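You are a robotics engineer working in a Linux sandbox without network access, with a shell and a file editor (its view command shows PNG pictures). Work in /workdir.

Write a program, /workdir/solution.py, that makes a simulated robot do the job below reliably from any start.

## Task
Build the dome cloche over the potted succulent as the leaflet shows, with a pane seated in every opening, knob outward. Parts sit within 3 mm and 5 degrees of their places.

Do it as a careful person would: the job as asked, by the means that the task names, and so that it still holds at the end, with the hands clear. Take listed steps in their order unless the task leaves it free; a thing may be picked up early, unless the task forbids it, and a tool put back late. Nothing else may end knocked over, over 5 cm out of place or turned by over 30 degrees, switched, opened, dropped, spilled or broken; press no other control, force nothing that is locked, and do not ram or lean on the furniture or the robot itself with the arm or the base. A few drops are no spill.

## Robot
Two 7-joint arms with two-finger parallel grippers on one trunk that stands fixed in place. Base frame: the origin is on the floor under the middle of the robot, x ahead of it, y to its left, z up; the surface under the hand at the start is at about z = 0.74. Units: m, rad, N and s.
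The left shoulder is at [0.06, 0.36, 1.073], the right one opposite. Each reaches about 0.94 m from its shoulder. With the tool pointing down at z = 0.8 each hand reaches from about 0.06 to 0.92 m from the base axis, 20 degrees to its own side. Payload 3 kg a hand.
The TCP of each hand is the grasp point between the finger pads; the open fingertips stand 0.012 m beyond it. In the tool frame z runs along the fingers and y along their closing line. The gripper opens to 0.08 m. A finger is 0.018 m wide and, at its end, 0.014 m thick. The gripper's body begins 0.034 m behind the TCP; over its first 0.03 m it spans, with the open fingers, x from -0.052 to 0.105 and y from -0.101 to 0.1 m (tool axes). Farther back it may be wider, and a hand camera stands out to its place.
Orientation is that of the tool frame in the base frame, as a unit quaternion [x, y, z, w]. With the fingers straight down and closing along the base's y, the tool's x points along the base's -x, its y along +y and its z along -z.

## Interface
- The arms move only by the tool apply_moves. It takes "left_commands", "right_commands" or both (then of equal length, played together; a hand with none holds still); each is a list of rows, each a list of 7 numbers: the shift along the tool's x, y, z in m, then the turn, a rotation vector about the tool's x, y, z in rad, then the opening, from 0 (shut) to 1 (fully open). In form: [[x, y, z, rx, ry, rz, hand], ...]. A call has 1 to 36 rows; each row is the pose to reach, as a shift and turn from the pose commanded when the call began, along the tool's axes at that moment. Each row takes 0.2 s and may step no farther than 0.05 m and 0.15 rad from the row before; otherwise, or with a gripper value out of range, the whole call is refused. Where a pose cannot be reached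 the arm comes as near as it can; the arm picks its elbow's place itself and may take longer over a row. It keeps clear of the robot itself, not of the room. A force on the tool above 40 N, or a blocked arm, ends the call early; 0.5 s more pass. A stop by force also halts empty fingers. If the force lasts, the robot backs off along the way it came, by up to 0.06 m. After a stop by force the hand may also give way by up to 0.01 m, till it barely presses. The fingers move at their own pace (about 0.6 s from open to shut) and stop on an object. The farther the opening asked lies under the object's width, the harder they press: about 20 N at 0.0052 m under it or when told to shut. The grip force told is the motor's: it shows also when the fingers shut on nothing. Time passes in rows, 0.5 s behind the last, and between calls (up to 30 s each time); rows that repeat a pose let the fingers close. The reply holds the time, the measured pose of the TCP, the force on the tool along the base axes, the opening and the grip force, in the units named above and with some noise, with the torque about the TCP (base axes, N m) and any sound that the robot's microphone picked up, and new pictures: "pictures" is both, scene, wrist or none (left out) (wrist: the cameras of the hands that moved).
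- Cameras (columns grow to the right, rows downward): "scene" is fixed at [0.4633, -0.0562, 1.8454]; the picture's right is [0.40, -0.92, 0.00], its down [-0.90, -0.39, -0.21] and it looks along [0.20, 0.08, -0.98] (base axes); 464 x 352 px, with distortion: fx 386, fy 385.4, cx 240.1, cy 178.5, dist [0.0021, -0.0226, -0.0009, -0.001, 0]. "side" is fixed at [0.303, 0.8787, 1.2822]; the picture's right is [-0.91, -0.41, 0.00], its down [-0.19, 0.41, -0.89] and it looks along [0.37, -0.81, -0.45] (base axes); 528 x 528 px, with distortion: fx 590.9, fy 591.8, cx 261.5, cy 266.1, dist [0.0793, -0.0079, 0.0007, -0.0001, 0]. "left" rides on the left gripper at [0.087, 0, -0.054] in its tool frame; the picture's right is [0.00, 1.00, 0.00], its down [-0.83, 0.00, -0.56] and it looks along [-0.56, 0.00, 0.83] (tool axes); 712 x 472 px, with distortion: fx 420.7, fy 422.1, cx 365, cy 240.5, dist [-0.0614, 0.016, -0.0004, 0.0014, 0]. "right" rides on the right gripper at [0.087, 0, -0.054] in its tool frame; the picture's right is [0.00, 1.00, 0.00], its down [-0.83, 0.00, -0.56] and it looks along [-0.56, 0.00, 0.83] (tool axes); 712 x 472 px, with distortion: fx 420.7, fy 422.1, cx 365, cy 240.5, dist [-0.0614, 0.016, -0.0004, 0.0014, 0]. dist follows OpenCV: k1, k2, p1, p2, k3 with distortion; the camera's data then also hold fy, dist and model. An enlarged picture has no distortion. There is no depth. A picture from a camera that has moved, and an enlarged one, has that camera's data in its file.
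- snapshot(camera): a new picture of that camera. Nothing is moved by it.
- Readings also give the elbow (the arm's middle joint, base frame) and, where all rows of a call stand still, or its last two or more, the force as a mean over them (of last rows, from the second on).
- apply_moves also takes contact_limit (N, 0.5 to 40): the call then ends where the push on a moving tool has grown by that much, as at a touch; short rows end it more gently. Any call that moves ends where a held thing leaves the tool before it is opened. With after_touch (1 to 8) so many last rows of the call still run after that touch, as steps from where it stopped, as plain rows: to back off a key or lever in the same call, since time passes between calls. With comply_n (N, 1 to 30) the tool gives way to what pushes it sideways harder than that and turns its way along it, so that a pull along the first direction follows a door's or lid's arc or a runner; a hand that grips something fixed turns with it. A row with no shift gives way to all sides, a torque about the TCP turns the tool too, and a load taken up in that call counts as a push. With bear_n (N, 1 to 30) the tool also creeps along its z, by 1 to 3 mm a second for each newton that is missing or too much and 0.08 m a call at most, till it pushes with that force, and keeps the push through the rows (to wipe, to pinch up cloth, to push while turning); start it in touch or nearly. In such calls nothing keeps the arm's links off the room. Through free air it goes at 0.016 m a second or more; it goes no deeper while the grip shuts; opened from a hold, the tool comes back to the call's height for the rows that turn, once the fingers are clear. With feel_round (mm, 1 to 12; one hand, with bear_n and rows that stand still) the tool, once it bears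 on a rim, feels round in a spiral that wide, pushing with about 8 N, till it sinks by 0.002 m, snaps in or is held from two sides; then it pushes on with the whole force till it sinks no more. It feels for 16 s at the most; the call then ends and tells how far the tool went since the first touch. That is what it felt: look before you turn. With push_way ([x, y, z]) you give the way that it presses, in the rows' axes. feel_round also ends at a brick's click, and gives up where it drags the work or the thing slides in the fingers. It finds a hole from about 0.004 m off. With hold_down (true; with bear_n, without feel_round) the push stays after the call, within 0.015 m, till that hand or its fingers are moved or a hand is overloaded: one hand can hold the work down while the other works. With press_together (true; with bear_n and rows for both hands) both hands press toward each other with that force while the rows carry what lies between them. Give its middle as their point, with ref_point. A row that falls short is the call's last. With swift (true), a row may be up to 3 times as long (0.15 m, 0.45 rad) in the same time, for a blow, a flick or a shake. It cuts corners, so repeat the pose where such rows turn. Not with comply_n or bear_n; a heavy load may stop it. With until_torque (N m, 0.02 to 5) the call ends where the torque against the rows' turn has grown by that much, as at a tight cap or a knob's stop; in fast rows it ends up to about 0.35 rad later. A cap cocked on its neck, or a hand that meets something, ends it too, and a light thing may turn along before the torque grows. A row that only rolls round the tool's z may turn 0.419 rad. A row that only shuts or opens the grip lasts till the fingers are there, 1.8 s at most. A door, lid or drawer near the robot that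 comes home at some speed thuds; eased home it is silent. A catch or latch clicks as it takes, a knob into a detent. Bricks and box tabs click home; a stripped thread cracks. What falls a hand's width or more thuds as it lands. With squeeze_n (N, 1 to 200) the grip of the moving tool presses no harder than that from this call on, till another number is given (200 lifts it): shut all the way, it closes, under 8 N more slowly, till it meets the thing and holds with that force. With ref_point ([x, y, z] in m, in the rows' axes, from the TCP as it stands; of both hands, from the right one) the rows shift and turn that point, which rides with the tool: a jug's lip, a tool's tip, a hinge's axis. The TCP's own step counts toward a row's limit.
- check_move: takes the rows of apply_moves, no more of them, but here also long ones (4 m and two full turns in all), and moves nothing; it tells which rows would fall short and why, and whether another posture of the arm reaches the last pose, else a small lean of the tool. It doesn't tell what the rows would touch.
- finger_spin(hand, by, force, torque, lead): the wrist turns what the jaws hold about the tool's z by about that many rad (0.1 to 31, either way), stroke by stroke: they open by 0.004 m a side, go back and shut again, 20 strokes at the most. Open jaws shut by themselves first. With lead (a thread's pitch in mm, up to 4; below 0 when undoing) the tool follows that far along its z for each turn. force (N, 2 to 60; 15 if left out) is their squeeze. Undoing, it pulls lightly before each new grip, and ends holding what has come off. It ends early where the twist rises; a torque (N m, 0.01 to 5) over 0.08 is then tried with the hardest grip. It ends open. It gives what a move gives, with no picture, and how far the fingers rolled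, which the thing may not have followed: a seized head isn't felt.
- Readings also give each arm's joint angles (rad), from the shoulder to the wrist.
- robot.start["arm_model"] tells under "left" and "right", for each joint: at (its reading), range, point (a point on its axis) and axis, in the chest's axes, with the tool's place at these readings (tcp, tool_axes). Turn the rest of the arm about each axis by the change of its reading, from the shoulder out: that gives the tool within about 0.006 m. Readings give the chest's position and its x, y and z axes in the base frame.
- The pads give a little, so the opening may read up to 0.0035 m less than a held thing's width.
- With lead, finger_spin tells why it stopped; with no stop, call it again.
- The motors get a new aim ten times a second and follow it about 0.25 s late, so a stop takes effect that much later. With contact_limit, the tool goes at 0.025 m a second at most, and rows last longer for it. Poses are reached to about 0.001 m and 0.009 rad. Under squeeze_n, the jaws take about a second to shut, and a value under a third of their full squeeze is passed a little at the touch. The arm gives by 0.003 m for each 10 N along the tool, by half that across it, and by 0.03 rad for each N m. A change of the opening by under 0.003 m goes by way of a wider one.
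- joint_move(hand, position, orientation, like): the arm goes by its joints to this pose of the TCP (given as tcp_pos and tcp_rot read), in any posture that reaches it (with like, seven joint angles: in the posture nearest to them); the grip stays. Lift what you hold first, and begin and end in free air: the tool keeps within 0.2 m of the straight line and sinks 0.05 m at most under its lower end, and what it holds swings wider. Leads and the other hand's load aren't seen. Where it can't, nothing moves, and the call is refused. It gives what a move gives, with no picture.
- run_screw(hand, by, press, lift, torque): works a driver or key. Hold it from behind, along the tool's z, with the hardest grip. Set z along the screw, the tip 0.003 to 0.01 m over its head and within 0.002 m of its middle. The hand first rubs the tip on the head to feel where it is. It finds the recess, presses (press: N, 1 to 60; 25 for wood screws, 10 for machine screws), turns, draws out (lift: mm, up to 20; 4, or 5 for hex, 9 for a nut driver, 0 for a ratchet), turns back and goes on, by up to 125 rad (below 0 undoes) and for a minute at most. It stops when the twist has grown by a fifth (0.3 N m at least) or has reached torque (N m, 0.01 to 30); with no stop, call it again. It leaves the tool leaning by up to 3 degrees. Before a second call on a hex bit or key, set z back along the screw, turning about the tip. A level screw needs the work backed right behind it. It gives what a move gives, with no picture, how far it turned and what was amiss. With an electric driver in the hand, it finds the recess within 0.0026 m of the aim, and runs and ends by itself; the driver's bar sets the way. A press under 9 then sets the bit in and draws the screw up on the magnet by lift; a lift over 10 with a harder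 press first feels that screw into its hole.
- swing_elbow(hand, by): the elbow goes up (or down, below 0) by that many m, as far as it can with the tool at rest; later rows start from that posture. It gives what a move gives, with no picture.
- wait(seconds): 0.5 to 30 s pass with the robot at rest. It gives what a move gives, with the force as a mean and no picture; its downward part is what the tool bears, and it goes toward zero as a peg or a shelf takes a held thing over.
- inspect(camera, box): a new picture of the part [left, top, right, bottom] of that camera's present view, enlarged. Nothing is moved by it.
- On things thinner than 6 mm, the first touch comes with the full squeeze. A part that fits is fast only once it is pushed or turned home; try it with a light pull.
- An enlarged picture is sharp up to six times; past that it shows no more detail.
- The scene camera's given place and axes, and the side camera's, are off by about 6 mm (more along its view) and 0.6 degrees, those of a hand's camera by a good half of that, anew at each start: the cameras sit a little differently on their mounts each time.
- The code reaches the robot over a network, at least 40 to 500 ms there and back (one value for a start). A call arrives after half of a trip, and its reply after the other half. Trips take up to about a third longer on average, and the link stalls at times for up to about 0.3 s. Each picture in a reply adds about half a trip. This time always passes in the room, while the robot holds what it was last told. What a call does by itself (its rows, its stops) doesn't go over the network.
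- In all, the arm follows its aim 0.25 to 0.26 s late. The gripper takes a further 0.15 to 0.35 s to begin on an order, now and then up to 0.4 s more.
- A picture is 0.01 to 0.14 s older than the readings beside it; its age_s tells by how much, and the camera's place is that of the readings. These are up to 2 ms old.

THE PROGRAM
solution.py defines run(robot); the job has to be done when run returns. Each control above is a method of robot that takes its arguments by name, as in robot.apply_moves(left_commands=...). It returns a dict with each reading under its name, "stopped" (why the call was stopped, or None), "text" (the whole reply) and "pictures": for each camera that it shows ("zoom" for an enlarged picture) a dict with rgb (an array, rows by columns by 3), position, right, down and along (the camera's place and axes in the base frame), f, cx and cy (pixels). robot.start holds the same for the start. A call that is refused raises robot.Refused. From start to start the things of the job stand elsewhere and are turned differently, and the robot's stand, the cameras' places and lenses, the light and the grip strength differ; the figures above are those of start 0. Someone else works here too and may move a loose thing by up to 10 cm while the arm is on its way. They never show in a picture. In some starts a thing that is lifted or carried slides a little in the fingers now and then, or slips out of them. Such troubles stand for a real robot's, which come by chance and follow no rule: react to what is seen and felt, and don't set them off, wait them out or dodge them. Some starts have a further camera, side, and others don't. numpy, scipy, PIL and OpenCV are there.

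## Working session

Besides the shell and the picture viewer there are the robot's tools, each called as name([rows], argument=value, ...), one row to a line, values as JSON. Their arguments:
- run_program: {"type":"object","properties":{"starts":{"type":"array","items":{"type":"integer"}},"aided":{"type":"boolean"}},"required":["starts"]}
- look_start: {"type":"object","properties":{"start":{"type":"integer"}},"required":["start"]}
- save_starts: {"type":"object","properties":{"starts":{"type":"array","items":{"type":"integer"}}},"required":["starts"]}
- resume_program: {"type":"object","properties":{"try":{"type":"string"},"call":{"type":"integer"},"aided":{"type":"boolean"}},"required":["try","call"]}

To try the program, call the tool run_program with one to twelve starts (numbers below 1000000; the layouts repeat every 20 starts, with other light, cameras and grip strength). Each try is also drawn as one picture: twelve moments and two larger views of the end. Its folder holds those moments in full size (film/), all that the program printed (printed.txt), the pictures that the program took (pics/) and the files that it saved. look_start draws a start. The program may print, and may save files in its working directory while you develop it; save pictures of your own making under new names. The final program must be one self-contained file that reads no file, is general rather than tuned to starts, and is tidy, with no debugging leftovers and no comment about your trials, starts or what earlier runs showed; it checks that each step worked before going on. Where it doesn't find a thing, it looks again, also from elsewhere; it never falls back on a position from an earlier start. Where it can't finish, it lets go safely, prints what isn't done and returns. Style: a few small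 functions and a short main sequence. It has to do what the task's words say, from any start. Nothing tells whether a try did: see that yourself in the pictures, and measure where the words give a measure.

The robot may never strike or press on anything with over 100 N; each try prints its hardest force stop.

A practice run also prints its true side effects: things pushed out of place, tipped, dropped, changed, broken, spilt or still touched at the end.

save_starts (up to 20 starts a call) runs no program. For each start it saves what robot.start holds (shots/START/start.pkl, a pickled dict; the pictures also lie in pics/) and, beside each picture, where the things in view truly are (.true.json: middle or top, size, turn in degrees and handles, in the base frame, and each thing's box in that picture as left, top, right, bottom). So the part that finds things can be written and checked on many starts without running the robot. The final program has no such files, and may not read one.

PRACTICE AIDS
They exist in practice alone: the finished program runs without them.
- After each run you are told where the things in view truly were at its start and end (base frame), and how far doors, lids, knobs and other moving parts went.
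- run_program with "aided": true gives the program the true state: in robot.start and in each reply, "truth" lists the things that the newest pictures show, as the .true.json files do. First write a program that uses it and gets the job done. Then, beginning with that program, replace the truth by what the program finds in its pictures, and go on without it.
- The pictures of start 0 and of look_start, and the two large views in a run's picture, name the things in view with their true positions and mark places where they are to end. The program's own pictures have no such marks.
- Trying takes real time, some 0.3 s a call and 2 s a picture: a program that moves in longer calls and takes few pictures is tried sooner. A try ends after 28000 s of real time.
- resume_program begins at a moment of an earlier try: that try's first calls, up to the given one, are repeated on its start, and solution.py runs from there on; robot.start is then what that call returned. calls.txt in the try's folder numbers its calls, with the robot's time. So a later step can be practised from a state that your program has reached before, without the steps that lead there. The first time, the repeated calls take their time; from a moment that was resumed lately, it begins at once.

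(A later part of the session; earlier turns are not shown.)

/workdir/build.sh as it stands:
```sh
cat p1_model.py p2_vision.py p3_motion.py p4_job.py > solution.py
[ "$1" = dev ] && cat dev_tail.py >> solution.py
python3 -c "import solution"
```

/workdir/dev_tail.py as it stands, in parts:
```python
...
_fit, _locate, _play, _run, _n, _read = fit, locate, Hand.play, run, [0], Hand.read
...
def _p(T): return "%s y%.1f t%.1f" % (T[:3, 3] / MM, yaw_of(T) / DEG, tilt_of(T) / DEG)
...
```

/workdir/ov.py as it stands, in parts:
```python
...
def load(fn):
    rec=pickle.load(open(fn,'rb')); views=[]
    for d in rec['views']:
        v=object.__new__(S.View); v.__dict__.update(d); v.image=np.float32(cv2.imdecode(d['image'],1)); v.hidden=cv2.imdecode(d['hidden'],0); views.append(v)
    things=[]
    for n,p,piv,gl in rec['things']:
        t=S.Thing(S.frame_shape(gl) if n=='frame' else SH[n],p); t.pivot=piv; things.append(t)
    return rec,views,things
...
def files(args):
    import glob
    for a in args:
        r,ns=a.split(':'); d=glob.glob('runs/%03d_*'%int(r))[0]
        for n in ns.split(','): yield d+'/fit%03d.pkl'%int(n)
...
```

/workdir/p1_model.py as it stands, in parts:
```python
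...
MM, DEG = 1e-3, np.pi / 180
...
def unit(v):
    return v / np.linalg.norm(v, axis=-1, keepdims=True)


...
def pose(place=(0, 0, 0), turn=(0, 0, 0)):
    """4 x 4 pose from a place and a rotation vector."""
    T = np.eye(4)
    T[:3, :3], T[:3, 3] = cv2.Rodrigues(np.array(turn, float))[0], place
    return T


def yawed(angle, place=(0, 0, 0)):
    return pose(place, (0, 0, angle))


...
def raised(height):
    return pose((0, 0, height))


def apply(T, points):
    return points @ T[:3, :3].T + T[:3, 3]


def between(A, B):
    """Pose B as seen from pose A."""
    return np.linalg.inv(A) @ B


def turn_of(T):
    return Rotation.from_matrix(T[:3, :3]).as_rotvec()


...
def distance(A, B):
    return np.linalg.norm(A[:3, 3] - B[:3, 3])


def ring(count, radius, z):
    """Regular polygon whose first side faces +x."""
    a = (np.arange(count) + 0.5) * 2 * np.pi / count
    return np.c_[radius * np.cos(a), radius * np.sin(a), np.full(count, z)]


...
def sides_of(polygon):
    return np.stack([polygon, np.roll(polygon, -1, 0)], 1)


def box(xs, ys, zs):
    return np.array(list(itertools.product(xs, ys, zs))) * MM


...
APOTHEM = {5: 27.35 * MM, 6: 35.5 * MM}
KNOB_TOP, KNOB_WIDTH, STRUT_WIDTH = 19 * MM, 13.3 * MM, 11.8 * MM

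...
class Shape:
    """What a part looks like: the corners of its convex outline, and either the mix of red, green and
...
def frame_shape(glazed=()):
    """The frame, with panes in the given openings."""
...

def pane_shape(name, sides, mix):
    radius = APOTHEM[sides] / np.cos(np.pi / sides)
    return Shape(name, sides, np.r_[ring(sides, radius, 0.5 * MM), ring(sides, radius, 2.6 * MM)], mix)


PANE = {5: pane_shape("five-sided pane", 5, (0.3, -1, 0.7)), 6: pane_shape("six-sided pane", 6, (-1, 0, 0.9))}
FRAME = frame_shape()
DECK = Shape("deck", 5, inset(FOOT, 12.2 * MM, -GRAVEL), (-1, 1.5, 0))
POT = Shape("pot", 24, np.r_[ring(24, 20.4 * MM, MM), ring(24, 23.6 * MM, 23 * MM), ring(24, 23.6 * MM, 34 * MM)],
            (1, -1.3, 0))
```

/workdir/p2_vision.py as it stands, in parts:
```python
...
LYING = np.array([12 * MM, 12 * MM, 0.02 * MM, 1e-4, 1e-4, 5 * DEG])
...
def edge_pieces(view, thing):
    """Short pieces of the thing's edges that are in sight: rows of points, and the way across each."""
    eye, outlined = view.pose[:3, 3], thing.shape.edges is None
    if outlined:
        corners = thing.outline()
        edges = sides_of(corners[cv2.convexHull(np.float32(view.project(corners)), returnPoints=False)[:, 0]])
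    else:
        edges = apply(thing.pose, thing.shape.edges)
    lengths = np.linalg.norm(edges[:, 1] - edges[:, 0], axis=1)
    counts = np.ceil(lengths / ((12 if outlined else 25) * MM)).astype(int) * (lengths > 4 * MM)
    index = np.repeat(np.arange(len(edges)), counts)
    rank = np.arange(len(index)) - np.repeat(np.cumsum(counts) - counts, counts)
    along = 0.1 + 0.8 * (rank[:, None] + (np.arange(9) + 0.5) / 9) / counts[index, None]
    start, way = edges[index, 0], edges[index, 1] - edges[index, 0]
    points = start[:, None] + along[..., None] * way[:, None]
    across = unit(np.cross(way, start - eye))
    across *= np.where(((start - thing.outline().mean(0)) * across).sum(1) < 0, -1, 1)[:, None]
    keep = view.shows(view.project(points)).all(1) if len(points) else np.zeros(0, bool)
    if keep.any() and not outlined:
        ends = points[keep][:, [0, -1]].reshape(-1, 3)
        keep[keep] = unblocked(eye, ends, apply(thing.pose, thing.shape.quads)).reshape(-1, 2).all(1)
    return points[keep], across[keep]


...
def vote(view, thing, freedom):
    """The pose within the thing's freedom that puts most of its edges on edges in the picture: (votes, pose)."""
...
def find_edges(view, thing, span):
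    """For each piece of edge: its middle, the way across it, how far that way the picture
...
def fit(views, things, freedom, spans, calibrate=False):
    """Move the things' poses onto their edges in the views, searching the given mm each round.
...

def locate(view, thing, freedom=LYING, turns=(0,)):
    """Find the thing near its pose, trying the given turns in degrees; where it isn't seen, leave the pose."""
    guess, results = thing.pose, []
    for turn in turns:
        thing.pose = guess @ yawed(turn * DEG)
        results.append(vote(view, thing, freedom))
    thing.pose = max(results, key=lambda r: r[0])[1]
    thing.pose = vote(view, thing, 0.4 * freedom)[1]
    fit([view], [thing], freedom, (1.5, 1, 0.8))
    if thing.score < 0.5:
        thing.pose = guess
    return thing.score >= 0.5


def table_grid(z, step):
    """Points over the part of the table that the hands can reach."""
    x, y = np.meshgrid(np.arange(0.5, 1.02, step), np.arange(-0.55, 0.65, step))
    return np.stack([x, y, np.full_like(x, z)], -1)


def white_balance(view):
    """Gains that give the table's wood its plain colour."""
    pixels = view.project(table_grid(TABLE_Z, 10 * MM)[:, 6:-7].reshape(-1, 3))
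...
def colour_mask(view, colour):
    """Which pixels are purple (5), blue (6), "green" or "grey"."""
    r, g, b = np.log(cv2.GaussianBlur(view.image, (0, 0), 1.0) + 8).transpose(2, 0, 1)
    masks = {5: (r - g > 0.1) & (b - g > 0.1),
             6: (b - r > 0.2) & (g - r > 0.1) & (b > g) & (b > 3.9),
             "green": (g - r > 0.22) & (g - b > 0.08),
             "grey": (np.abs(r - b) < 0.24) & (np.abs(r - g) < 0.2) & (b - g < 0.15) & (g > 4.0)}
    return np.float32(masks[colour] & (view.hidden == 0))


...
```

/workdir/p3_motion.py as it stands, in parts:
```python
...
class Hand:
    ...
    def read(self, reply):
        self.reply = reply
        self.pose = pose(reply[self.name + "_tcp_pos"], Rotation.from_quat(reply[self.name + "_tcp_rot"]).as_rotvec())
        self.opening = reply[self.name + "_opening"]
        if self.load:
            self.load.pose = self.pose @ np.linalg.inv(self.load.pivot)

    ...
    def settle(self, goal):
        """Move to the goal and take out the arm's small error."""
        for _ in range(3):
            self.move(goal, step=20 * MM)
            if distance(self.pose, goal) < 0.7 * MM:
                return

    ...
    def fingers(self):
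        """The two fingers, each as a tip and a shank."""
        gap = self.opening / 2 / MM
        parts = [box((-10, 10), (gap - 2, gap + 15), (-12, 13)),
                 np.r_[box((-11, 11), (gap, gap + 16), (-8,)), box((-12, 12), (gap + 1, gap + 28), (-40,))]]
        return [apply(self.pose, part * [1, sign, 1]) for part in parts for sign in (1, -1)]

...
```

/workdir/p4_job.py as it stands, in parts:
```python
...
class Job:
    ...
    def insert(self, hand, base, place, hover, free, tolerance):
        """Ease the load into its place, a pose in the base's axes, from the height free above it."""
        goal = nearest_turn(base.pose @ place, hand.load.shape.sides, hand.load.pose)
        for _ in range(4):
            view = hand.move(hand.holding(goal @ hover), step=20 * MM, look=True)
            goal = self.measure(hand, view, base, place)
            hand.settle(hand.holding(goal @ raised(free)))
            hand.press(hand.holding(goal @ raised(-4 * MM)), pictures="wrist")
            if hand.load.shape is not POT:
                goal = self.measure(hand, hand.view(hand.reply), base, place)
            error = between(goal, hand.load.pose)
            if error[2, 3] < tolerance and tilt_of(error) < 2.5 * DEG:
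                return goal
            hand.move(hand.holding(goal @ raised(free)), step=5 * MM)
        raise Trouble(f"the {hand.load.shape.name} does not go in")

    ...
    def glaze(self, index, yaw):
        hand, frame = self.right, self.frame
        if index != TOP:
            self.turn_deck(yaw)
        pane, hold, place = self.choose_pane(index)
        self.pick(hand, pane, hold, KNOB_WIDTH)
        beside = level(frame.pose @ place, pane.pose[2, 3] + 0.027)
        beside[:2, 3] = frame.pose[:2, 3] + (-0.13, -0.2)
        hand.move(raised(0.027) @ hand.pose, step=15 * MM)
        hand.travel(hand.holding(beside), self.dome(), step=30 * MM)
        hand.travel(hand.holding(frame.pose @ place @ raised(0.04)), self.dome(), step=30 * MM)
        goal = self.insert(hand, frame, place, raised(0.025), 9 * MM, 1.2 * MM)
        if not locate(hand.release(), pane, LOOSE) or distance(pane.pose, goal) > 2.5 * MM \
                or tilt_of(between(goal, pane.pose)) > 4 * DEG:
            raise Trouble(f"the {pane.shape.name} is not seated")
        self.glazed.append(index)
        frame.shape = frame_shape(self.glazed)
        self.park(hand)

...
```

```bash
cd /workdir && python3 - <<'E'
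s=open('p1_model.py').read()
a=s.index('def pane_shape'); b=s.index('FRAME = frame_shape()')
s=s[:a]+'''def pane_shape(name, sides, mix):
    """A pane: a thin polygon with its corners cut off."""
    rims = [sides_of(ring(sides, APOTHEM[sides] / np.cos(np.pi / sides), z * MM)) for z in (0.5, 2.6)]
    ends = np.concatenate(rims)
    return Shape(name, sides, (ends + CUT * unit(ends[:, ::-1] - ends)).reshape(-1, 3), mix)


PANE = {5: pane_shape("five-sided pane", 5, (0, -1, 1)), 6: pane_shape("six-sided pane", 6, (-1, 0, 0.95))}
'''+s[b:]
s=s.replace("KNOB_TOP, KNOB_WIDTH","CUT = 2.5 * MM\nKNOB_TOP, KNOB_WIDTH",1)
open('p1_model.py','w').write(s)
s=open('p2_vision.py').read()
s=s.replace("(12 if outlined else 25) * MM)).astype(int) * (lengths > 4 * MM)","(7 if outlined else 25) * MM)).astype(int) * (lengths > 3.5 * MM)")
a=s.index('def locate'); b=s.index('def table_grid')
s=s[:a]+'''def locate(view, thing, freedom=LYING, turns=(0,)):
    """Find the thing near its pose, trying the given turns in degrees; where it isn't seen, leave the pose."""
    guess, results = thing.pose, []
    for turn in turns:
        thing.pose = guess @ yawed(turn * DEG)
        if thing.shape.edges is not None:
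            results.append(vote(view, thing, freedom))
            continue
        for spans in ((2, 1.5, 1, 0.8), (5, 3, 2, 1, 0.8), (12, 7, 4, 2, 1, 0.8)):
            thing.pose = guess @ yawed(turn * DEG)
            fit([view], [thing], freedom, spans)
            results.append((thing.score - 0.005 * spans[0], thing.pose))
    thing.pose = max(results, key=lambda result: result[0])[1]
    if thing.shape.edges is not None:
        thing.pose = vote(view, thing, 0.4 * freedom)[1]
    fit([view], [thing], 0.2 * freedom, (1.2, 0.8))
    if thing.score < 0.5:
        thing.pose = guess
    return thing.score >= 0.5


'''+s[b:]
s=s.replace('''    masks = {5: (r - g > 0.1) & (b - g > 0.1),
             6: (b - r > 0.2) & (g - r > 0.1) & (b > g) & (b > 3.9),''','''    glare = (b - r > -0.1) & (b > 5.25)
    masks = {5: (r - g > 0.1) & (b - g > 0.1) | glare,
             6: (b - r > 0.2) & (g - r > 0.1) & (b > g) & (b > 3.9) | glare,''')
s=s.replace('''Which pixels are purple (5), blue (6), "green" or "grey".''','''Which pixels are purple (5), blue (6), "green" or "grey". Panes may also glare white.''')
open('p2_vision.py','w').write(s)
s=open('p3_motion.py').read()
s=s.replace("box((-10, 10), (gap - 2, gap + 15), (-12, 13))","box((-9, 9), (gap - 2, gap + 14), (-12, 10))")
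s=s.replace("if distance(self.pose, goal) < 0.7 * MM:","if distance(self.pose, goal) < 0.7 * MM or np.linalg.norm(self.reply[self.name + \"_force\"]) > 4:")
open('p3_motion.py','w').write(s)
s=open('p4_job.py').read()
s=s.replace("raised(-4 * MM)","raised(-1.5 * MM)").replace("raised(0.025), 9 * MM","raised(0.025), 10 * MM")
open('p4_job.py','w').write(s)
E
sh build.sh dev
cat > reloc.py <<'E'
"""reloc.py run:n,n | run:all:name  re-run locate on saved views"""
import sys, glob, time; from ov import *
np.set_printoptions(precision=1, suppress=True, linewidth=200)
def all_files(args):
    for a in args:
        p=a.split(':')
        if p[1]=='all':
            for fn in sorted(glob.glob('runs/%03d_*/fit*.pkl'%int(p[0]))):
                rec=pickle.load(open(fn,'rb'))
                if 'who' in rec and p[2] in rec['things'][0][0] and (len(p)<4 or p[3] in rec['who']): yield fn
        else: yield from files([a])
if __name__=='__main__':
  for fn in all_files(sys.argv[1:]):
    rec,(v,),(t,)=load(fn); b=t.pose; t0=time.time(); ok=S._locate(v,t,rec['freedom'],rec['turns']); d=S.between(b@t.pivot,t.pose@t.pivot); o=S.between(b@t.pivot,rec['after'][0]@t.pivot)
    print(fn[5:8],fn[-7:-4],t.shape.name[:4],rec['who'][:14].ljust(14),'s%.2f'%t.score,S._p(t.pose),d[:3,3]*1e3,S.turn_of(d)/S.DEG,'| was s%.2f'%rec['score'][0],o[:3,3]*1e3,'%.2fs'%(time.time()-t0))
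E
python3 reloc.py 6:all:pane:pick 6:all:pane:measure 6:32 6:all:pot 6:all:deck
cat > t_cut.py <<'E'
from ov import *
for cut in (2,2.3,2.6,2.9,3.2):
    S.CUT=cut*1e-3; out=[]
    for fn,sides in [(f,5) for f in files(['6:28,32,40'])]:
        rec,(v,),(t,)=load(fn); t.shape=S.pane_shape('x',sides,S.PANE[sides].mix); S._locate(v,t,rec['freedom'])
        p,a,o,s=S.find_edges(v,t,1e-3); q=S.apply(np.linalg.inv(t.pose),p); corner=np.hypot(q[:,0],q[:,1])>.0315
        out.append((round(np.nanmedian(o[corner])*1e3,2),corner.sum(),round(np.nanmedian(o[~corner])*1e3,2)))
    print(cut,out)
E
python3 t_cut.py
```

```text
006 027 five pick<glaze<run s0.53 [ 642.1 -182.6  748. ] y150.9 t0.0 [1.9 0.2 0. ] [-0.  -0.  -0.5] | was s0.55 [ 1.9  0.1 -0. ] 0.02s
006 040 five pick<glaze<run s0.93 [ 720.7 -189.4  748. ] y157.2 t0.0 [ 1.6 -0.4  0. ] [ 0.  -0.  -0.1] | was s0.85 [ 1.6 -0.4 -0. ] 0.02s
006 028 five measure<insert s0.88 [650.  132.2 807.9] y177.4 t63.9 [ 0.8  0.2 -0.7] [-0.2  0.4 -0.4] | was s1.00 [ 0.6  0.2 -0.5] 0.02s
006 030 five measure<insert s0.88 [674.  131.9 795.6] y177.1 t63.9 [0.2 0.4 0.1] [0.1 0.3 0.2] | was s1.00 [0.1 0.4 0.2] 0.02s
006 041 five measure<insert s0.94 [650.7 131.9 807.8] y177.7 t64.2 [ 0.6 -1.  -0.4] [ 0.1  0.3 -0.1] | was s0.80 [ 3.7 -1.1 -4.4] 0.02s
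006 043 five measure<insert s0.88 [667.9 129.5 795.7] y177.8 t64.3 [-3.6  0.4  4.3] [-0.7  0.7 -0.4] | was s0.80 [ 1.1  0.2 -1.9] 0.02s
006 045 five measure<insert s0.88 [655.2 129.3 798. ] y177.1 t63.1 [-4.2  0.2  6. ] [-0.5 -0.6 -0.1] | was s0.73 [ 3.5 -0.5 -3.9] 0.02s
006 047 five measure<insert s0.88 [668.2 129.9 790.6] y175.1 t60.3 [-7.6  0.4  7.8] [-3.1 -3.4  0.3] | was s0.82 [-4.3 -0.6  3.7] 0.02s
006 049 five measure<insert s0.88 [658.1 127.5 801.6] y176.3 t63.6 [-3.4  0.5  4.2] [-4.4 -0.4 -2.2] | was s0.82 [ 0.1 -0.  -0.2] 0.02s
006 051 five measure<insert s0.88 [671.  128.9 796.3] y175.6 t63.1 [-3.5  0.6  4.4] [-4.1 -0.9 -1.9] | was s0.75 [ 0.9 -0.  -0.9] 0.02s
006 053 five measure<insert s0.88 [658.5 126.9 796.8] y175.4 t63.6 [-4.1  1.   5.2] [-5.4 -0.5 -2.4] | was s0.75 [ 0.2  0.1 -0.1] 0.02s
006 055 five measure<insert s0.88 [669.5 127.6 794.2] y176.5 t62.6 [-4.5  0.8  5.2] [-5.2 -1.3 -2.4] | was s0.75 [-0.5  0.1  0.2] 0.02s
006 032 five glaze<run<run  s0.97 [674.5 132.  794.7] y177.0 t63.5 [ 0.4 -0.1 -0.6] [ 0.2 -0.1  0. ] | was s1.00 [ 0.4 -0.1 -0.5] 0.02s
006 008 pot find<place_pot s0.64 [ 886.6 -114.1  747.7] y-8.3 t0.0 [ 0.1  0.6 -0.3] [ 0.  -0.  -8.3] | was s0.63 [ 0.3  0.6 -0.5] 0.06s
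006 009 pot pick<place_pot s0.88 [ 886.1 -114.6  748. ] y0.0 t0.0 [-0.7 -0.6 -0. ] [ 0. -0.  0.] | was s0.88 [-0.7 -0.5 -0. ] 0.02s
006 010 pot measure<insert s0.62 [770.1  70.7 777.5] y7.1 t0.2 [-0.1 -1.  -0.1] [ 0. -0.  0.] | was s0.82 [ 1.2 -0.7 -1.4] 0.02s
006 012 pot place_pot<run< s0.92 [763.3 123.8 753.9] y7.2 t0.3 [ 0.2 -0.4 -0. ] [ 0. -0.  0.] | was s0.96 [ 0.1 -0.4 -0. ] 0.02s
006 001 deck find<survey<ru s0.99 [759.8 128.6 739.8] y7.2 t0.0 [ 1.9  0.4 -0.2] [-0.   0.   1.2] | was s1.00 [ 1.9  0.4 -0.2] 0.09s
006 011 deck measure<insert s1.00 [763.  124.1 739.9] y7.3 t0.0 [-0.5 -0.2 -0.1] [-0.  -0.   0.1] | was s1.00 [-0.4 -0.1 -0.1] 0.03s
2 [(np.float64(nan), np.int64(0), np.float64(-0.01)), (np.float64(nan), np.int64(0), np.float64(0.01)), (np.float64(nan), np.int64(0), np.float64(0.11))]
2.3 [(np.float64(0.12), np.int64(3), np.float64(-0.02)), (np.float64(0.21), np.int64(5), np.float64(-0.01)), (np.float64(0.23), np.int64(5), np.float64(0.11))]
2.6 [(np.float64(0.18), np.int64(3), np.float64(0.0)), (np.float64(0.34), np.int64(5), np.float64(-0.02)), (np.float64(0.37), np.int64(5), np.float64(0.11))]
2.9 [(np.float64(0.44), np.int64(3), np.float64(-0.01)), (np.float64(0.49), np.int64(5), np.float64(-0.01)), (np.float64(0.51), np.int64(5), np.float64(0.1))]
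3.2 [(np.float64(0.65), np.int64(3), np.float64(-0.01)), (np.float64(0.65), np.int64(5), np.float64(-0.01)), (np.float64(0.64), np.int64(5), np.float64(0.1))]
numpy/lib/_nanfunctions_impl.py:1214: RuntimeWarning: Mean of empty slice
  return np.nanmean(a, axis, out=out, keepdims=keepdims)
```

```bash
cd /workdir && ls && cat build.sh && wc -l p*.py dev_tail.py
```

```text
build.sh
crop.py
dev_tail.py
fitframe.py
fitrest.py
framefit.pkl
kin.py
lib0.py
lib12.py
meas.py
montage.py
old
ov.py
p1_model.py
p2_vision.py
p3_motion.py
p4_job.py
panefit.pkl
pics
reloc.py
runs
shots
solution.py
start0
t_col.py
t_cut.py
t_hough.py
t_loc.py
t_mask.py
t_spot.py
v
cat p1_model.py p2_vision.py p3_motion.py p4_job.py > solution.py
[ "$1" = dev ] && cat dev_tail.py >> solution.py
python3 -c "import solution"
  185 p1_model.py
  297 p2_vision.py
  168 p3_motion.py
  226 p4_job.py
   52 dev_tail.py
  928 total
```

```bash
cd /workdir && cat p1_model.py p2_vision.py
```

```text
"""Build the dome cloche over the potted succulent.

The leaflet's order is: deck, pot, frame, five lower five-sided panes, five
six-sided panes, top pane. The far side of the dome is out of reach, so the left
hand turns the deck by a strut of the frame to bring each opening round to the
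right hand, and ends with the deck turned as it was found. Things are located
by fitting their edges in the pictures of the hand cameras.
"""
import itertools

import cv2
import numpy as np
from scipy.ndimage import gaussian_filter1d
from scipy.spatial.transform import Rotation

MM, DEG = 1e-3, np.pi / 180
FIFTH = 72 * DEG


class Trouble(Exception):
    """A step did not work; the message says what was amiss."""


# ---------------------------------------------------------------- geometry

def unit(v):
    return v / np.linalg.norm(v, axis=-1, keepdims=True)


def wrap(angle, period=2 * np.pi):
    return (angle + period / 2) % period - period / 2


def pose(place=(0, 0, 0), turn=(0, 0, 0)):
    """4 x 4 pose from a place and a rotation vector."""
    T = np.eye(4)
    T[:3, :3], T[:3, 3] = cv2.Rodrigues(np.array(turn, float))[0], place
    return T


def yawed(angle, place=(0, 0, 0)):
    return pose(place, (0, 0, angle))


def pitched(angle):
    return pose(turn=(0, angle, 0))


def raised(height):
    return pose((0, 0, height))


def apply(T, points):
    return points @ T[:3, :3].T + T[:3, 3]


def between(A, B):
    """Pose B as seen from pose A."""
    return np.linalg.inv(A) @ B


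def turn_of(T):
    return Rotation.from_matrix(T[:3, :3]).as_rotvec()


def yaw_of(T):
    return np.arctan2(T[1, 0] - T[0, 1], T[0, 0] + T[1, 1])


def tilt_of(T):
    return np.arccos(np.clip(T[2, 2], -1, 1))


def level(T, z):
    """T set upright on the level z."""
    return yawed(yaw_of(T), (T[0, 3], T[1, 3], z))


def nearest_turn(T, sides, guide):
    """The pose among the symmetric turns of T that is turned most like the guide."""
    period = 2 * np.pi / sides
    return T @ yawed(period * np.round(yaw_of(between(T, guide)) / period))


def distance(A, B):
    return np.linalg.norm(A[:3, 3] - B[:3, 3])


def ring(count, radius, z):
    """Regular polygon whose first side faces +x."""
    a = (np.arange(count) + 0.5) * 2 * np.pi / count
    return np.c_[radius * np.cos(a), radius * np.sin(a), np.full(count, z)]


def inset(polygon, inward, depth):
    """A flat polygon with its sides moved inward and its plane moved down."""
    sides = unit(np.roll(polygon, -1, 0) - polygon)
    normal = unit(np.cross(sides[0], sides[1]))
    m = np.cross(normal, sides)
    before = np.roll(m, 1, 0)
    return polygon + inward * (m + before) / (1 + (m * before).sum(1))[:, None] - depth * normal


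def sides_of(polygon):
    return np.stack([polygon, np.roll(polygon, -1, 0)], 1)


def box(xs, ys, zs):
    return np.array(list(itertools.product(xs, ys, zs))) * MM


# ---------------------------------------------------------------- the parts

TABLE_Z, BOARD, RIM, GRAVEL = 0.74, 8 * MM, 14 * MM, 22 * MM
STRUT = 46 * MM                          # the frame is the cap of a truncated icosahedron
MIDDLE = raised(16 * MM - 0.42533 * STRUT)
LEDGE = 4.9 * MM
PROFILE = np.array([(0, 0), (2, 0), (3.55, 2.15), (3.55, 4.9), (8.55, 4.9), (8.55, 8), (2.5, 8)]) * MM
FACE_DISTANCE = {5: 2.32744 * STRUT, 6: 2.26728 * STRUT}
APOTHEM = {5: 27.35 * MM, 6: 35.5 * MM}
CUT = 2.5 * MM
KNOB_TOP, KNOB_WIDTH, STRUT_WIDTH = 19 * MM, 13.3 * MM, 11.8 * MM


def face(sides, azimuth, slope):
    return MIDDLE @ yawed(azimuth) @ pitched(slope) @ raised(FACE_DISTANCE[sides])


def seat(index):
    """Where a pane sits in an opening, as a pose in the frame."""
    return FACES[index][1] @ raised(-LEDGE)


def face_outline(sides, place):
    return apply(place, ring(sides, STRUT / 2 / np.sin(np.pi / sides), 0))


# Openings as (number of sides, pose in the frame): lower ring, upper ring, top.
FACES = ([(5, face(5, k * FIFTH, 63.435 * DEG)) for k in range(5)]
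         + [(6, face(6, (k + 0.5) * FIFTH, 37.377 * DEG)) for k in range(5)]
         + [(5, face(5, FIFTH / 2, 0))])
TOP = 10
FOOT = np.concatenate([face_outline(*f)[[4, 0]] for f in FACES[:5]]) * [1, 1, 0]


class Shape:
    """What a part looks like: the corners of its convex outline, and either the mix of red, green and
    blue that is higher inside that outline than around it, or its edges and the quads that hide them."""

    def __init__(self, name, sides, corners, mix=None, edges=None, quads=None):
        self.name, self.sides, self.corners = name, sides, corners
        self.mix, self.edges, self.quads = mix, edges, quads


def frame_shape(glazed=()):
    """The frame, with panes in the given openings."""
    strips = [(FOOT, FOOT + [0, 0, 16 * MM])]
    edges, corners, quads = [sides_of(FOOT)], [FOOT], []
    for index, opening in enumerate(FACES):
        profile = np.r_[PROFILE[:2], [[4.3 * MM, 1.9 * MM], [26 * MM, 1.9 * MM]]] if index in glazed else PROFILE
        rings = [inset(face_outline(*opening), *step) for step in profile]
        strips += zip(rings, rings[1:])
        edges += [sides_of(r) for r in rings[:-1]]
        corners.append(rings[0])
    for k in range(5):
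        left, right = face_outline(*FACES[k]), face_outline(*FACES[(k + 1) % 5])
        quads.append([[left[1], left[0], right[4], right[3]]])
    quads += [np.concatenate([sides_of(a), sides_of(b)[:, ::-1]], 1) for a, b in strips]
    return Shape("frame", 5, np.concatenate(corners), None, np.concatenate(edges), np.concatenate(quads))


def pane_shape(name, sides, mix):
    """A pane: a thin polygon with its corners cut off."""
    rims = [sides_of(ring(sides, APOTHEM[sides] / np.cos(np.pi / sides), z * MM)) for z in (0.5, 2.6)]
    ends = np.concatenate(rims)
    return Shape(name, sides, (ends + CUT * unit(ends[:, ::-1] - ends)).reshape(-1, 3), mix)


PANE = {5: pane_shape("five-sided pane", 5, (0, -1, 1)), 6: pane_shape("six-sided pane", 6, (-1, 0, 0.95))}
FRAME = frame_shape()
DECK = Shape("deck", 5, inset(FOOT, 12.2 * MM, -GRAVEL), (-1, 1.5, 0))
POT = Shape("pot", 24, np.r_[ring(24, 20.4 * MM, MM), ring(24, 23.6 * MM, 23 * MM), ring(24, 23.6 * MM, 34 * MM)],
            (1, -1.3, 0))


# ---------------------------------------------------------------- seeing

# How far a pose may be from its guess: along, then about, the x, y and z of the thing's pivot.
LYING = np.array([12 * MM, 12 * MM, 0.02 * MM, 1e-4, 1e-4, 5 * DEG])
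ROUGH = LYING + [0, 0, 3 * MM, 0, 0, 0]
ROUND = LYING * [1, 1, 1, 1, 1, 1e-3]
NEARLY = np.array([3 * MM, 3 * MM, 1 * MM, 0.3 * DEG, 0.3 * DEG, 1.5 * DEG])
LOOSE = np.array([4 * MM, 4 * MM, 4 * MM, 5 * DEG, 5 * DEG, 5 * DEG])
HELD = np.array([5 * MM, 2 * MM, 5 * MM, 3 * DEG, 6 * DEG, 4 * DEG])
SLID = HELD * [1, 1, 0.2, 1e-3, 1e-3, 1e-3]
MOUNT = np.array([3 * MM, 3 * MM, 3 * MM, 0.2 * DEG, 0.2 * DEG, 0.05 * DEG])
TRIALS = np.r_[np.zeros((1, 6)), np.random.default_rng(0).uniform(-1, 1, (5000, 6))]


class Thing:
    """A part with its pose, and the share of its expected edges that the last fit found.
    Its pivot, a pose in its own axes, is where a hand holds it."""

    def __init__(self, shape, place):
        self.shape, self.pose, self.pivot, self.score = shape, place, np.eye(4), 0.0

    def outline(self):
        return apply(self.pose, self.shape.corners)

    def shifted(self, step):
        return self.pose @ self.pivot @ pose(step[:3], step[3:]) @ np.linalg.inv(self.pivot)


class View:
    """A picture with its camera's pose, and a mask of what hides the things behind it."""

    def __init__(self, picture, mount=np.eye(4), gains=1.0):
        self.given = np.eye(4)
        self.given[:3] = np.array([picture[k] for k in ("right", "down", "along", "position")]).T
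        self.pose = self.given @ mount
        self.image = np.float32(picture["rgb"] * gains)
        self.focal = np.array([picture["f"], picture.get("fy", picture["f"])])
        self.centre = np.array([picture["cx"], picture["cy"]]) - 0.5
        self.lens = picture.get("dist", [0] * 5)
        self.hidden = np.zeros(self.image.shape[:2], np.uint8)

    def project(self, points):
        q = (points - self.pose[:3, 3]) @ self.pose[:3, :3]
        depth = np.maximum(q[..., 2], 5 * MM)
        x, y = q[..., 0] / depth, q[..., 1] / depth
        k1, k2, p1, p2, k3 = self.lens
        r = np.minimum(x * x + y * y, 1.5)
        gain = 1 + r * (k1 + r * (k2 + r * k3))
        x, y = x * gain + 2 * p1 * x * y + p2 * (r + 2 * x * x), y * gain + 2 * p2 * x * y + p1 * (r + 2 * y * y)
        return np.stack([x, y], -1) * self.focal + self.centre

    def sample(self, image, pixels, outside=0):
        at = pixels.reshape(len(pixels), -1, 2).astype(np.float32)
        values = cv2.remap(image, at, None, cv2.INTER_LINEAR, borderValue=outside)
        return values.reshape(pixels.shape[:-1] + image.shape[2:])

    def behind(self, *solids):
        """This view with the given convex solids, as point sets, masked out."""
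        other = object.__new__(View)
        other.__dict__.update(self.__dict__, hidden=self.hidden.copy())
        for points in solids:
            hull = cv2.convexHull(np.int32(np.round(self.project(points))))
            cv2.fillConvexPoly(other.hidden, hull, 255)
            cv2.polylines(other.hidden, [hull], True, 255, 7)
        return other

    def shows(self, pixels):
        height, width = self.hidden.shape
        inside = (pixels > 4).all(-1) & (pixels < [width - 5, height - 5]).all(-1)
        return inside & (self.sample(self.hidden, pixels) == 0)


def unblocked(eye, points, quads):
    """Which points no quadrilateral hides from the eye."""
    rays, corners = np.float32(points - eye), np.float32(quads - eye)
    normals = np.cross(corners[:, 2] - corners[:, 0], corners[:, 3] - corners[:, 1])
    side = np.stack([rays @ np.cross(corners[:, k - 1], corners[:, k]).T for k in range(4)])
    crossed = (side.min(0) >= 0) | (side.max(0) <= 0)
    share = (normals * corners[:, 0]).sum(1) / (rays @ normals.T + 1e-20)
    return ~(crossed & (share > 0) & (share < 0.997)).any(1)


def edge_pieces(view, thing):
    """Short pieces of the thing's edges that are in sight: rows of points, and the way across each."""
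    eye, outlined = view.pose[:3, 3], thing.shape.edges is None
    if outlined:
        corners = thing.outline()
        edges = sides_of(corners[cv2.convexHull(np.float32(view.project(corners)), returnPoints=False)[:, 0]])
    else:
        edges = apply(thing.pose, thing.shape.edges)
    lengths = np.linalg.norm(edges[:, 1] - edges[:, 0], axis=1)
    counts = np.ceil(lengths / ((7 if outlined else 25) * MM)).astype(int) * (lengths > 3.5 * MM)
    index = np.repeat(np.arange(len(edges)), counts)
    rank = np.arange(len(index)) - np.repeat(np.cumsum(counts) - counts, counts)
    along = 0.1 + 0.8 * (rank[:, None] + (np.arange(9) + 0.5) / 9) / counts[index, None]
    start, way = edges[index, 0], edges[index, 1] - edges[index, 0]
    points = start[:, None] + along[..., None] * way[:, None]
    across = unit(np.cross(way, start - eye))
    across *= np.where(((start - thing.outline().mean(0)) * across).sum(1) < 0, -1, 1)[:, None]
    keep = view.shows(view.project(points)).all(1) if len(points) else np.zeros(0, bool)
    if keep.any() and not outlined:
        ends = points[keep][:, [0, -1]].reshape(-1, 3)
        keep[keep] = unblocked(eye, ends, apply(thing.pose, thing.shape.quads)).reshape(-1, 2).all(1)
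    return points[keep], across[keep]


def scan_across(view, shape, points, across, span):
    """Look across each piece, in half pixels up to span each way. Gives the size of a pixel there,
    the strength of the picture's edges, and how clear each of its peaks is, from 0 to 1."""
    pixels = view.project(points)
    step = view.project(points + 0.1 * MM * across[:, None]) - pixels
    size = 0.1 * MM / np.linalg.norm(step[:, 4], axis=1)
    reach = 2 * int(min(span / size.min(), 120)) + 10
    lines = pixels[:, :, None] + np.arange(-reach, reach + 1)[:, None] / 2 * unit(step)[:, :, None]
    slope = 2 * gaussian_filter1d(view.sample(view.image, lines), 1.6, axis=2, order=1)
    if shape.mix is None:
        strength, scatter = (np.linalg.norm(s, axis=2) / 1.7 for s in (slope.mean(1), slope.std(1)))
    else:
        strength, scatter = np.maximum(-slope.mean(1) @ shape.mix, 0), (slope @ shape.mix).std(1)
    peak = (strength > np.roll(strength, 1, 1)) & (strength > np.roll(strength, -1, 1)) & view.shows(lines[:, 4])
    return size, strength, peak * strength ** 2 / (strength ** 2 + 2 * scatter ** 2 + 4)


def edge_rates(T, points, across):
    """How each edge moves across itself when pose T shifts along and turns about its own axes."""
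    return np.c_[across @ T[:3, :3], np.cross(points - T[:3, 3], across) @ T[:3, :3]]


def vote(view, thing, freedom):
    """The pose within the thing's freedom that puts most of its edges on edges in the picture: (votes, pose)."""
    points, across = edge_pieces(view, thing)
    if len(points) < 4:
        return 0.0, thing.pose
    rates = edge_rates(thing.pose @ thing.pivot, points[:, 4], across)
    size, _, clear = scan_across(view, thing.shape, points, across, np.max(np.abs(rates) @ freedom))
    table = np.float32(gaussian_filter1d(clear, 2, axis=1) - gaussian_filter1d(clear, 8, axis=1))
    best, middle = np.zeros(6), table.shape[1] // 2
    for share, count in ((1, 5000), (0.3, 1000), (0.1, 500)):
        steps = best + share * freedom * TRIALS[:count]
        columns = np.int32(np.float32(2 * rates / size[:, None]) @ np.float32(steps.T) + middle + 0.5)
        votes = np.take_along_axis(table, np.clip(columns, 0, 2 * middle), 1).mean(0)
        best = steps[votes.argmax()]
    return votes.max(), thing.shifted(best)


def find_edges(view, thing, span):
    """For each piece of edge: its middle, the way across it, how far that way the picture
    shows it (NaN where it doesn't), and the size of a pixel there."""
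    points, across = edge_pieces(view, thing)
    if not len(points):
        return np.zeros((0, 3)), across, np.zeros(0), np.zeros(0)
    size, strength, clear = scan_across(view, thing.shape, points, across, span)
    offsets = (np.arange(clear.shape[1]) - clear.shape[1] // 2) / 2
    away = np.abs(offsets) / np.maximum(span / size, 2.0)[:, None]
    merit = np.where((clear > 0) & (away <= 1), strength * (1 - 0.5 * away ** 2), 0)
    best, rows = np.clip(merit.argmax(1), 1, len(offsets) - 2), np.arange(len(points))
    before, top, after = (strength[rows, best + k] for k in (-1, 0, 1))
    found = offsets[best] + 0.25 * (before - after) / np.minimum(before - 2 * top + after, -1e-6)
    return points[:, 4], across, np.where(merit[rows, best] > 1.5, found * size, np.nan), size


def robust_step(rates, offsets, noise, spread, strayed, span):
    """Least-squares step that ignores stray edges and stays near the guess."""
    step = np.zeros(len(spread))
    for scale in span * np.array([1, 0.6, 0.4, 0.25, 0.15, 0.1]):
        misfit = (offsets - rates @ step) / np.maximum(scale, 1.5 * noise)
        weighted = rates.T / (noise * (1 + misfit ** 2)) ** 2
        step = np.linalg.solve(weighted @ rates + np.diag(spread ** -2.0), weighted @ offsets - strayed / spread ** 2)
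    return step


def fit(views, things, freedom, spans, calibrate=False):
    """Move the things' poses onto their edges in the views, searching the given mm each round.
    With calibrate, the camera's place on its mount is fitted too."""
    spread = np.concatenate([freedom] * len(things) + [MOUNT * (1 if calibrate else 1e-6)])
    strayed = np.zeros(len(spread))
    for span in np.array(spans) * MM:
        rows = []
        for view, (k, thing) in itertools.product(views, enumerate(things)):
            points, across, offsets, size = find_edges(view, thing, span)
            rates = np.zeros((len(points), len(spread)))
            rates[:, 6 * k:6 * k + 6] = edge_rates(thing.pose @ thing.pivot, points, across)
            rates[:, -6:] = -edge_rates(view.pose, points, across)
            rows.append((rates, offsets, 0.1 * MM + 0.4 * size, np.full(len(points), k)))
        rates, offsets, noise, owner = (np.concatenate(column) for column in zip(*rows))
        seen = ~np.isnan(offsets)
        step = robust_step(rates[seen], offsets[seen], noise[seen], spread, strayed, span)
        strayed += step
        good = np.abs(offsets - rates @ step) < 1.5 * noise
        for k, thing in enumerate(things):
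            thing.pose = thing.shifted(step[6 * k:6 * k + 6])
            thing.score = good[owner == k].sum() / max((owner == k).sum(), 8)
        for view in views:
            view.pose = view.pose @ pose(step[-6:-3], step[-3:])


def locate(view, thing, freedom=LYING, turns=(0,)):
    """Find the thing near its pose, trying the given turns in degrees; where it isn't seen, leave the pose."""
    guess, results = thing.pose, []
    for turn in turns:
        thing.pose = guess @ yawed(turn * DEG)
        if thing.shape.edges is not None:
            results.append(vote(view, thing, freedom))
            continue
        for spans in ((2, 1.5, 1, 0.8), (5, 3, 2, 1, 0.8), (12, 7, 4, 2, 1, 0.8)):
            thing.pose = guess @ yawed(turn * DEG)
            fit([view], [thing], freedom, spans)
            results.append((thing.score - 0.005 * spans[0], thing.pose))
    thing.pose = max(results, key=lambda result: result[0])[1]
    if thing.shape.edges is not None:
        thing.pose = vote(view, thing, 0.4 * freedom)[1]
    fit([view], [thing], 0.2 * freedom, (1.2, 0.8))
    if thing.score < 0.5:
        thing.pose = guess
    return thing.score >= 0.5


def table_grid(z, step):
    """Points over the part of the table that the hands can reach."""
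    x, y = np.meshgrid(np.arange(0.5, 1.02, step), np.arange(-0.55, 0.65, step))
    return np.stack([x, y, np.full_like(x, z)], -1)


def white_balance(view):
    """Gains that give the table's wood its plain colour."""
    pixels = view.project(table_grid(TABLE_Z, 10 * MM)[:, 6:-7].reshape(-1, 3))
    colours = np.log(view.sample(view.image, pixels[view.shows(pixels)]) + 8)
    wood = colours[colours[:, 0] - colours[:, 2] > 0.35]
    return np.exp([0.265, 0, -0.295] - np.median(wood - wood[:, 1:2], 0))


def colour_mask(view, colour):
    """Which pixels are purple (5), blue (6), "green" or "grey". Panes may also glare white."""
    r, g, b = np.log(cv2.GaussianBlur(view.image, (0, 0), 1.0) + 8).transpose(2, 0, 1)
    glare = (b - r > -0.1) & (b > 5.25)
    masks = {5: (r - g > 0.1) & (b - g > 0.1) | glare,
             6: (b - r > 0.2) & (g - r > 0.1) & (b > g) & (b > 3.9) | glare,
             "green": (g - r > 0.22) & (g - b > 0.08),
             "grey": (np.abs(r - b) < 0.24) & (np.abs(r - g) < 0.2) & (b - g < 0.15) & (g > 4.0)}
    return np.float32(masks[colour] & (view.hidden == 0))


def patches(view, colour, z):
    """Patches of a colour, laid on the level z and made convex: (area, their points as x + iy)."""
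    grid = table_grid(z, MM)
    mask = np.uint8(view.sample(colour_mask(view, colour), view.project(grid)) > 0.5)
    mask = cv2.morphologyEx(mask, cv2.MORPH_OPEN, np.ones((3, 3), np.uint8))
    for contour in cv2.findContours(mask, cv2.RETR_EXTERNAL, cv2.CHAIN_APPROX_SIMPLE)[0]:
        if cv2.contourArea(contour) > 300:
            filled = cv2.fillConvexPoly(np.zeros_like(mask), cv2.convexHull(contour), 1) > 0
            yield filled.sum() * MM ** 2, grid[filled] @ [1, 1j, 0]


def spot_panes(view, z, sides):
    """Rough poses of the panes that lie on about the level z."""
    found = []
    for area, points in patches(view, sides, z + 2 * MM):
        if 0.6 < area / (sides * APOTHEM[sides] ** 2 * np.tan(np.pi / sides)) < 1.35:
            middle = points.mean()
            yaw = np.angle(-((points - middle) ** sides).sum()) / sides
            found.append(Thing(PANE[sides], yawed(yaw, (middle.real, middle.imag, z))))
    return found


def spot_pot(view, z):
    """Rough pose of the pot, from the largest patch of green."""
    area, points = max(patches(view, "green", z + 47 * MM), key=lambda p: p[0], default=(0, None))
    return [Thing(POT, pose((points.mean().real, points.mean().imag, z)))] if area > 600 * MM ** 2 else []


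def spot_grey(view, z, shape):
    """Rough pose of the deck's gravel or of the frame: where its grey pattern matches best."""
    if shape is DECK:
        grey = np.r_[ring(10, 45 * MM, GRAVEL), inset(shape.corners, 8 * MM, 0)]
        other = np.r_[ring(24, 114 * MM, RIM), sides_of(FOOT).mean(1) * 0.97 + [0, 0, RIM]]
    else:
        grey = np.concatenate([sides_of(inset(face_outline(*f), 0, 3 * MM)).mean(1) for f in FACES[:10]])
        other = np.r_[[place[:3, 3] for _, place in FACES[5:]] * 2, ring(24, 128 * MM, 20 * MM)]
    mask = cv2.GaussianBlur(colour_mask(view, "grey"), (0, 0), view.focal[0] * 2.5 * MM / (view.pose[2, 3] - z))
    mask[view.hidden > 0] = 0.5
    grid, best = table_grid(z, 6 * MM), (0.4, [])
    for yaw in np.arange(0, FIFTH, 6 * DEG):
        means = [view.sample(mask, view.project(grid[:, :, None] + apply(yawed(yaw), p)), 0.5).mean(2)
                 for p in (grey, other)]
        merit = means[0] - means[1]
        if merit.max() > best[0]:
            best = merit.max(), [Thing(shape, yawed(yaw, grid.reshape(-1, 3)[merit.argmax()]))]
    return best[1]


def spot(view, shape, z):
    """Rough poses of the things of that shape that stand on about the level z."""
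    if shape is POT:
        return spot_pot(view, z)
    return spot_grey(view, z, shape) if shape in (DECK, FRAME) else spot_panes(view, z, shape.sides)
```

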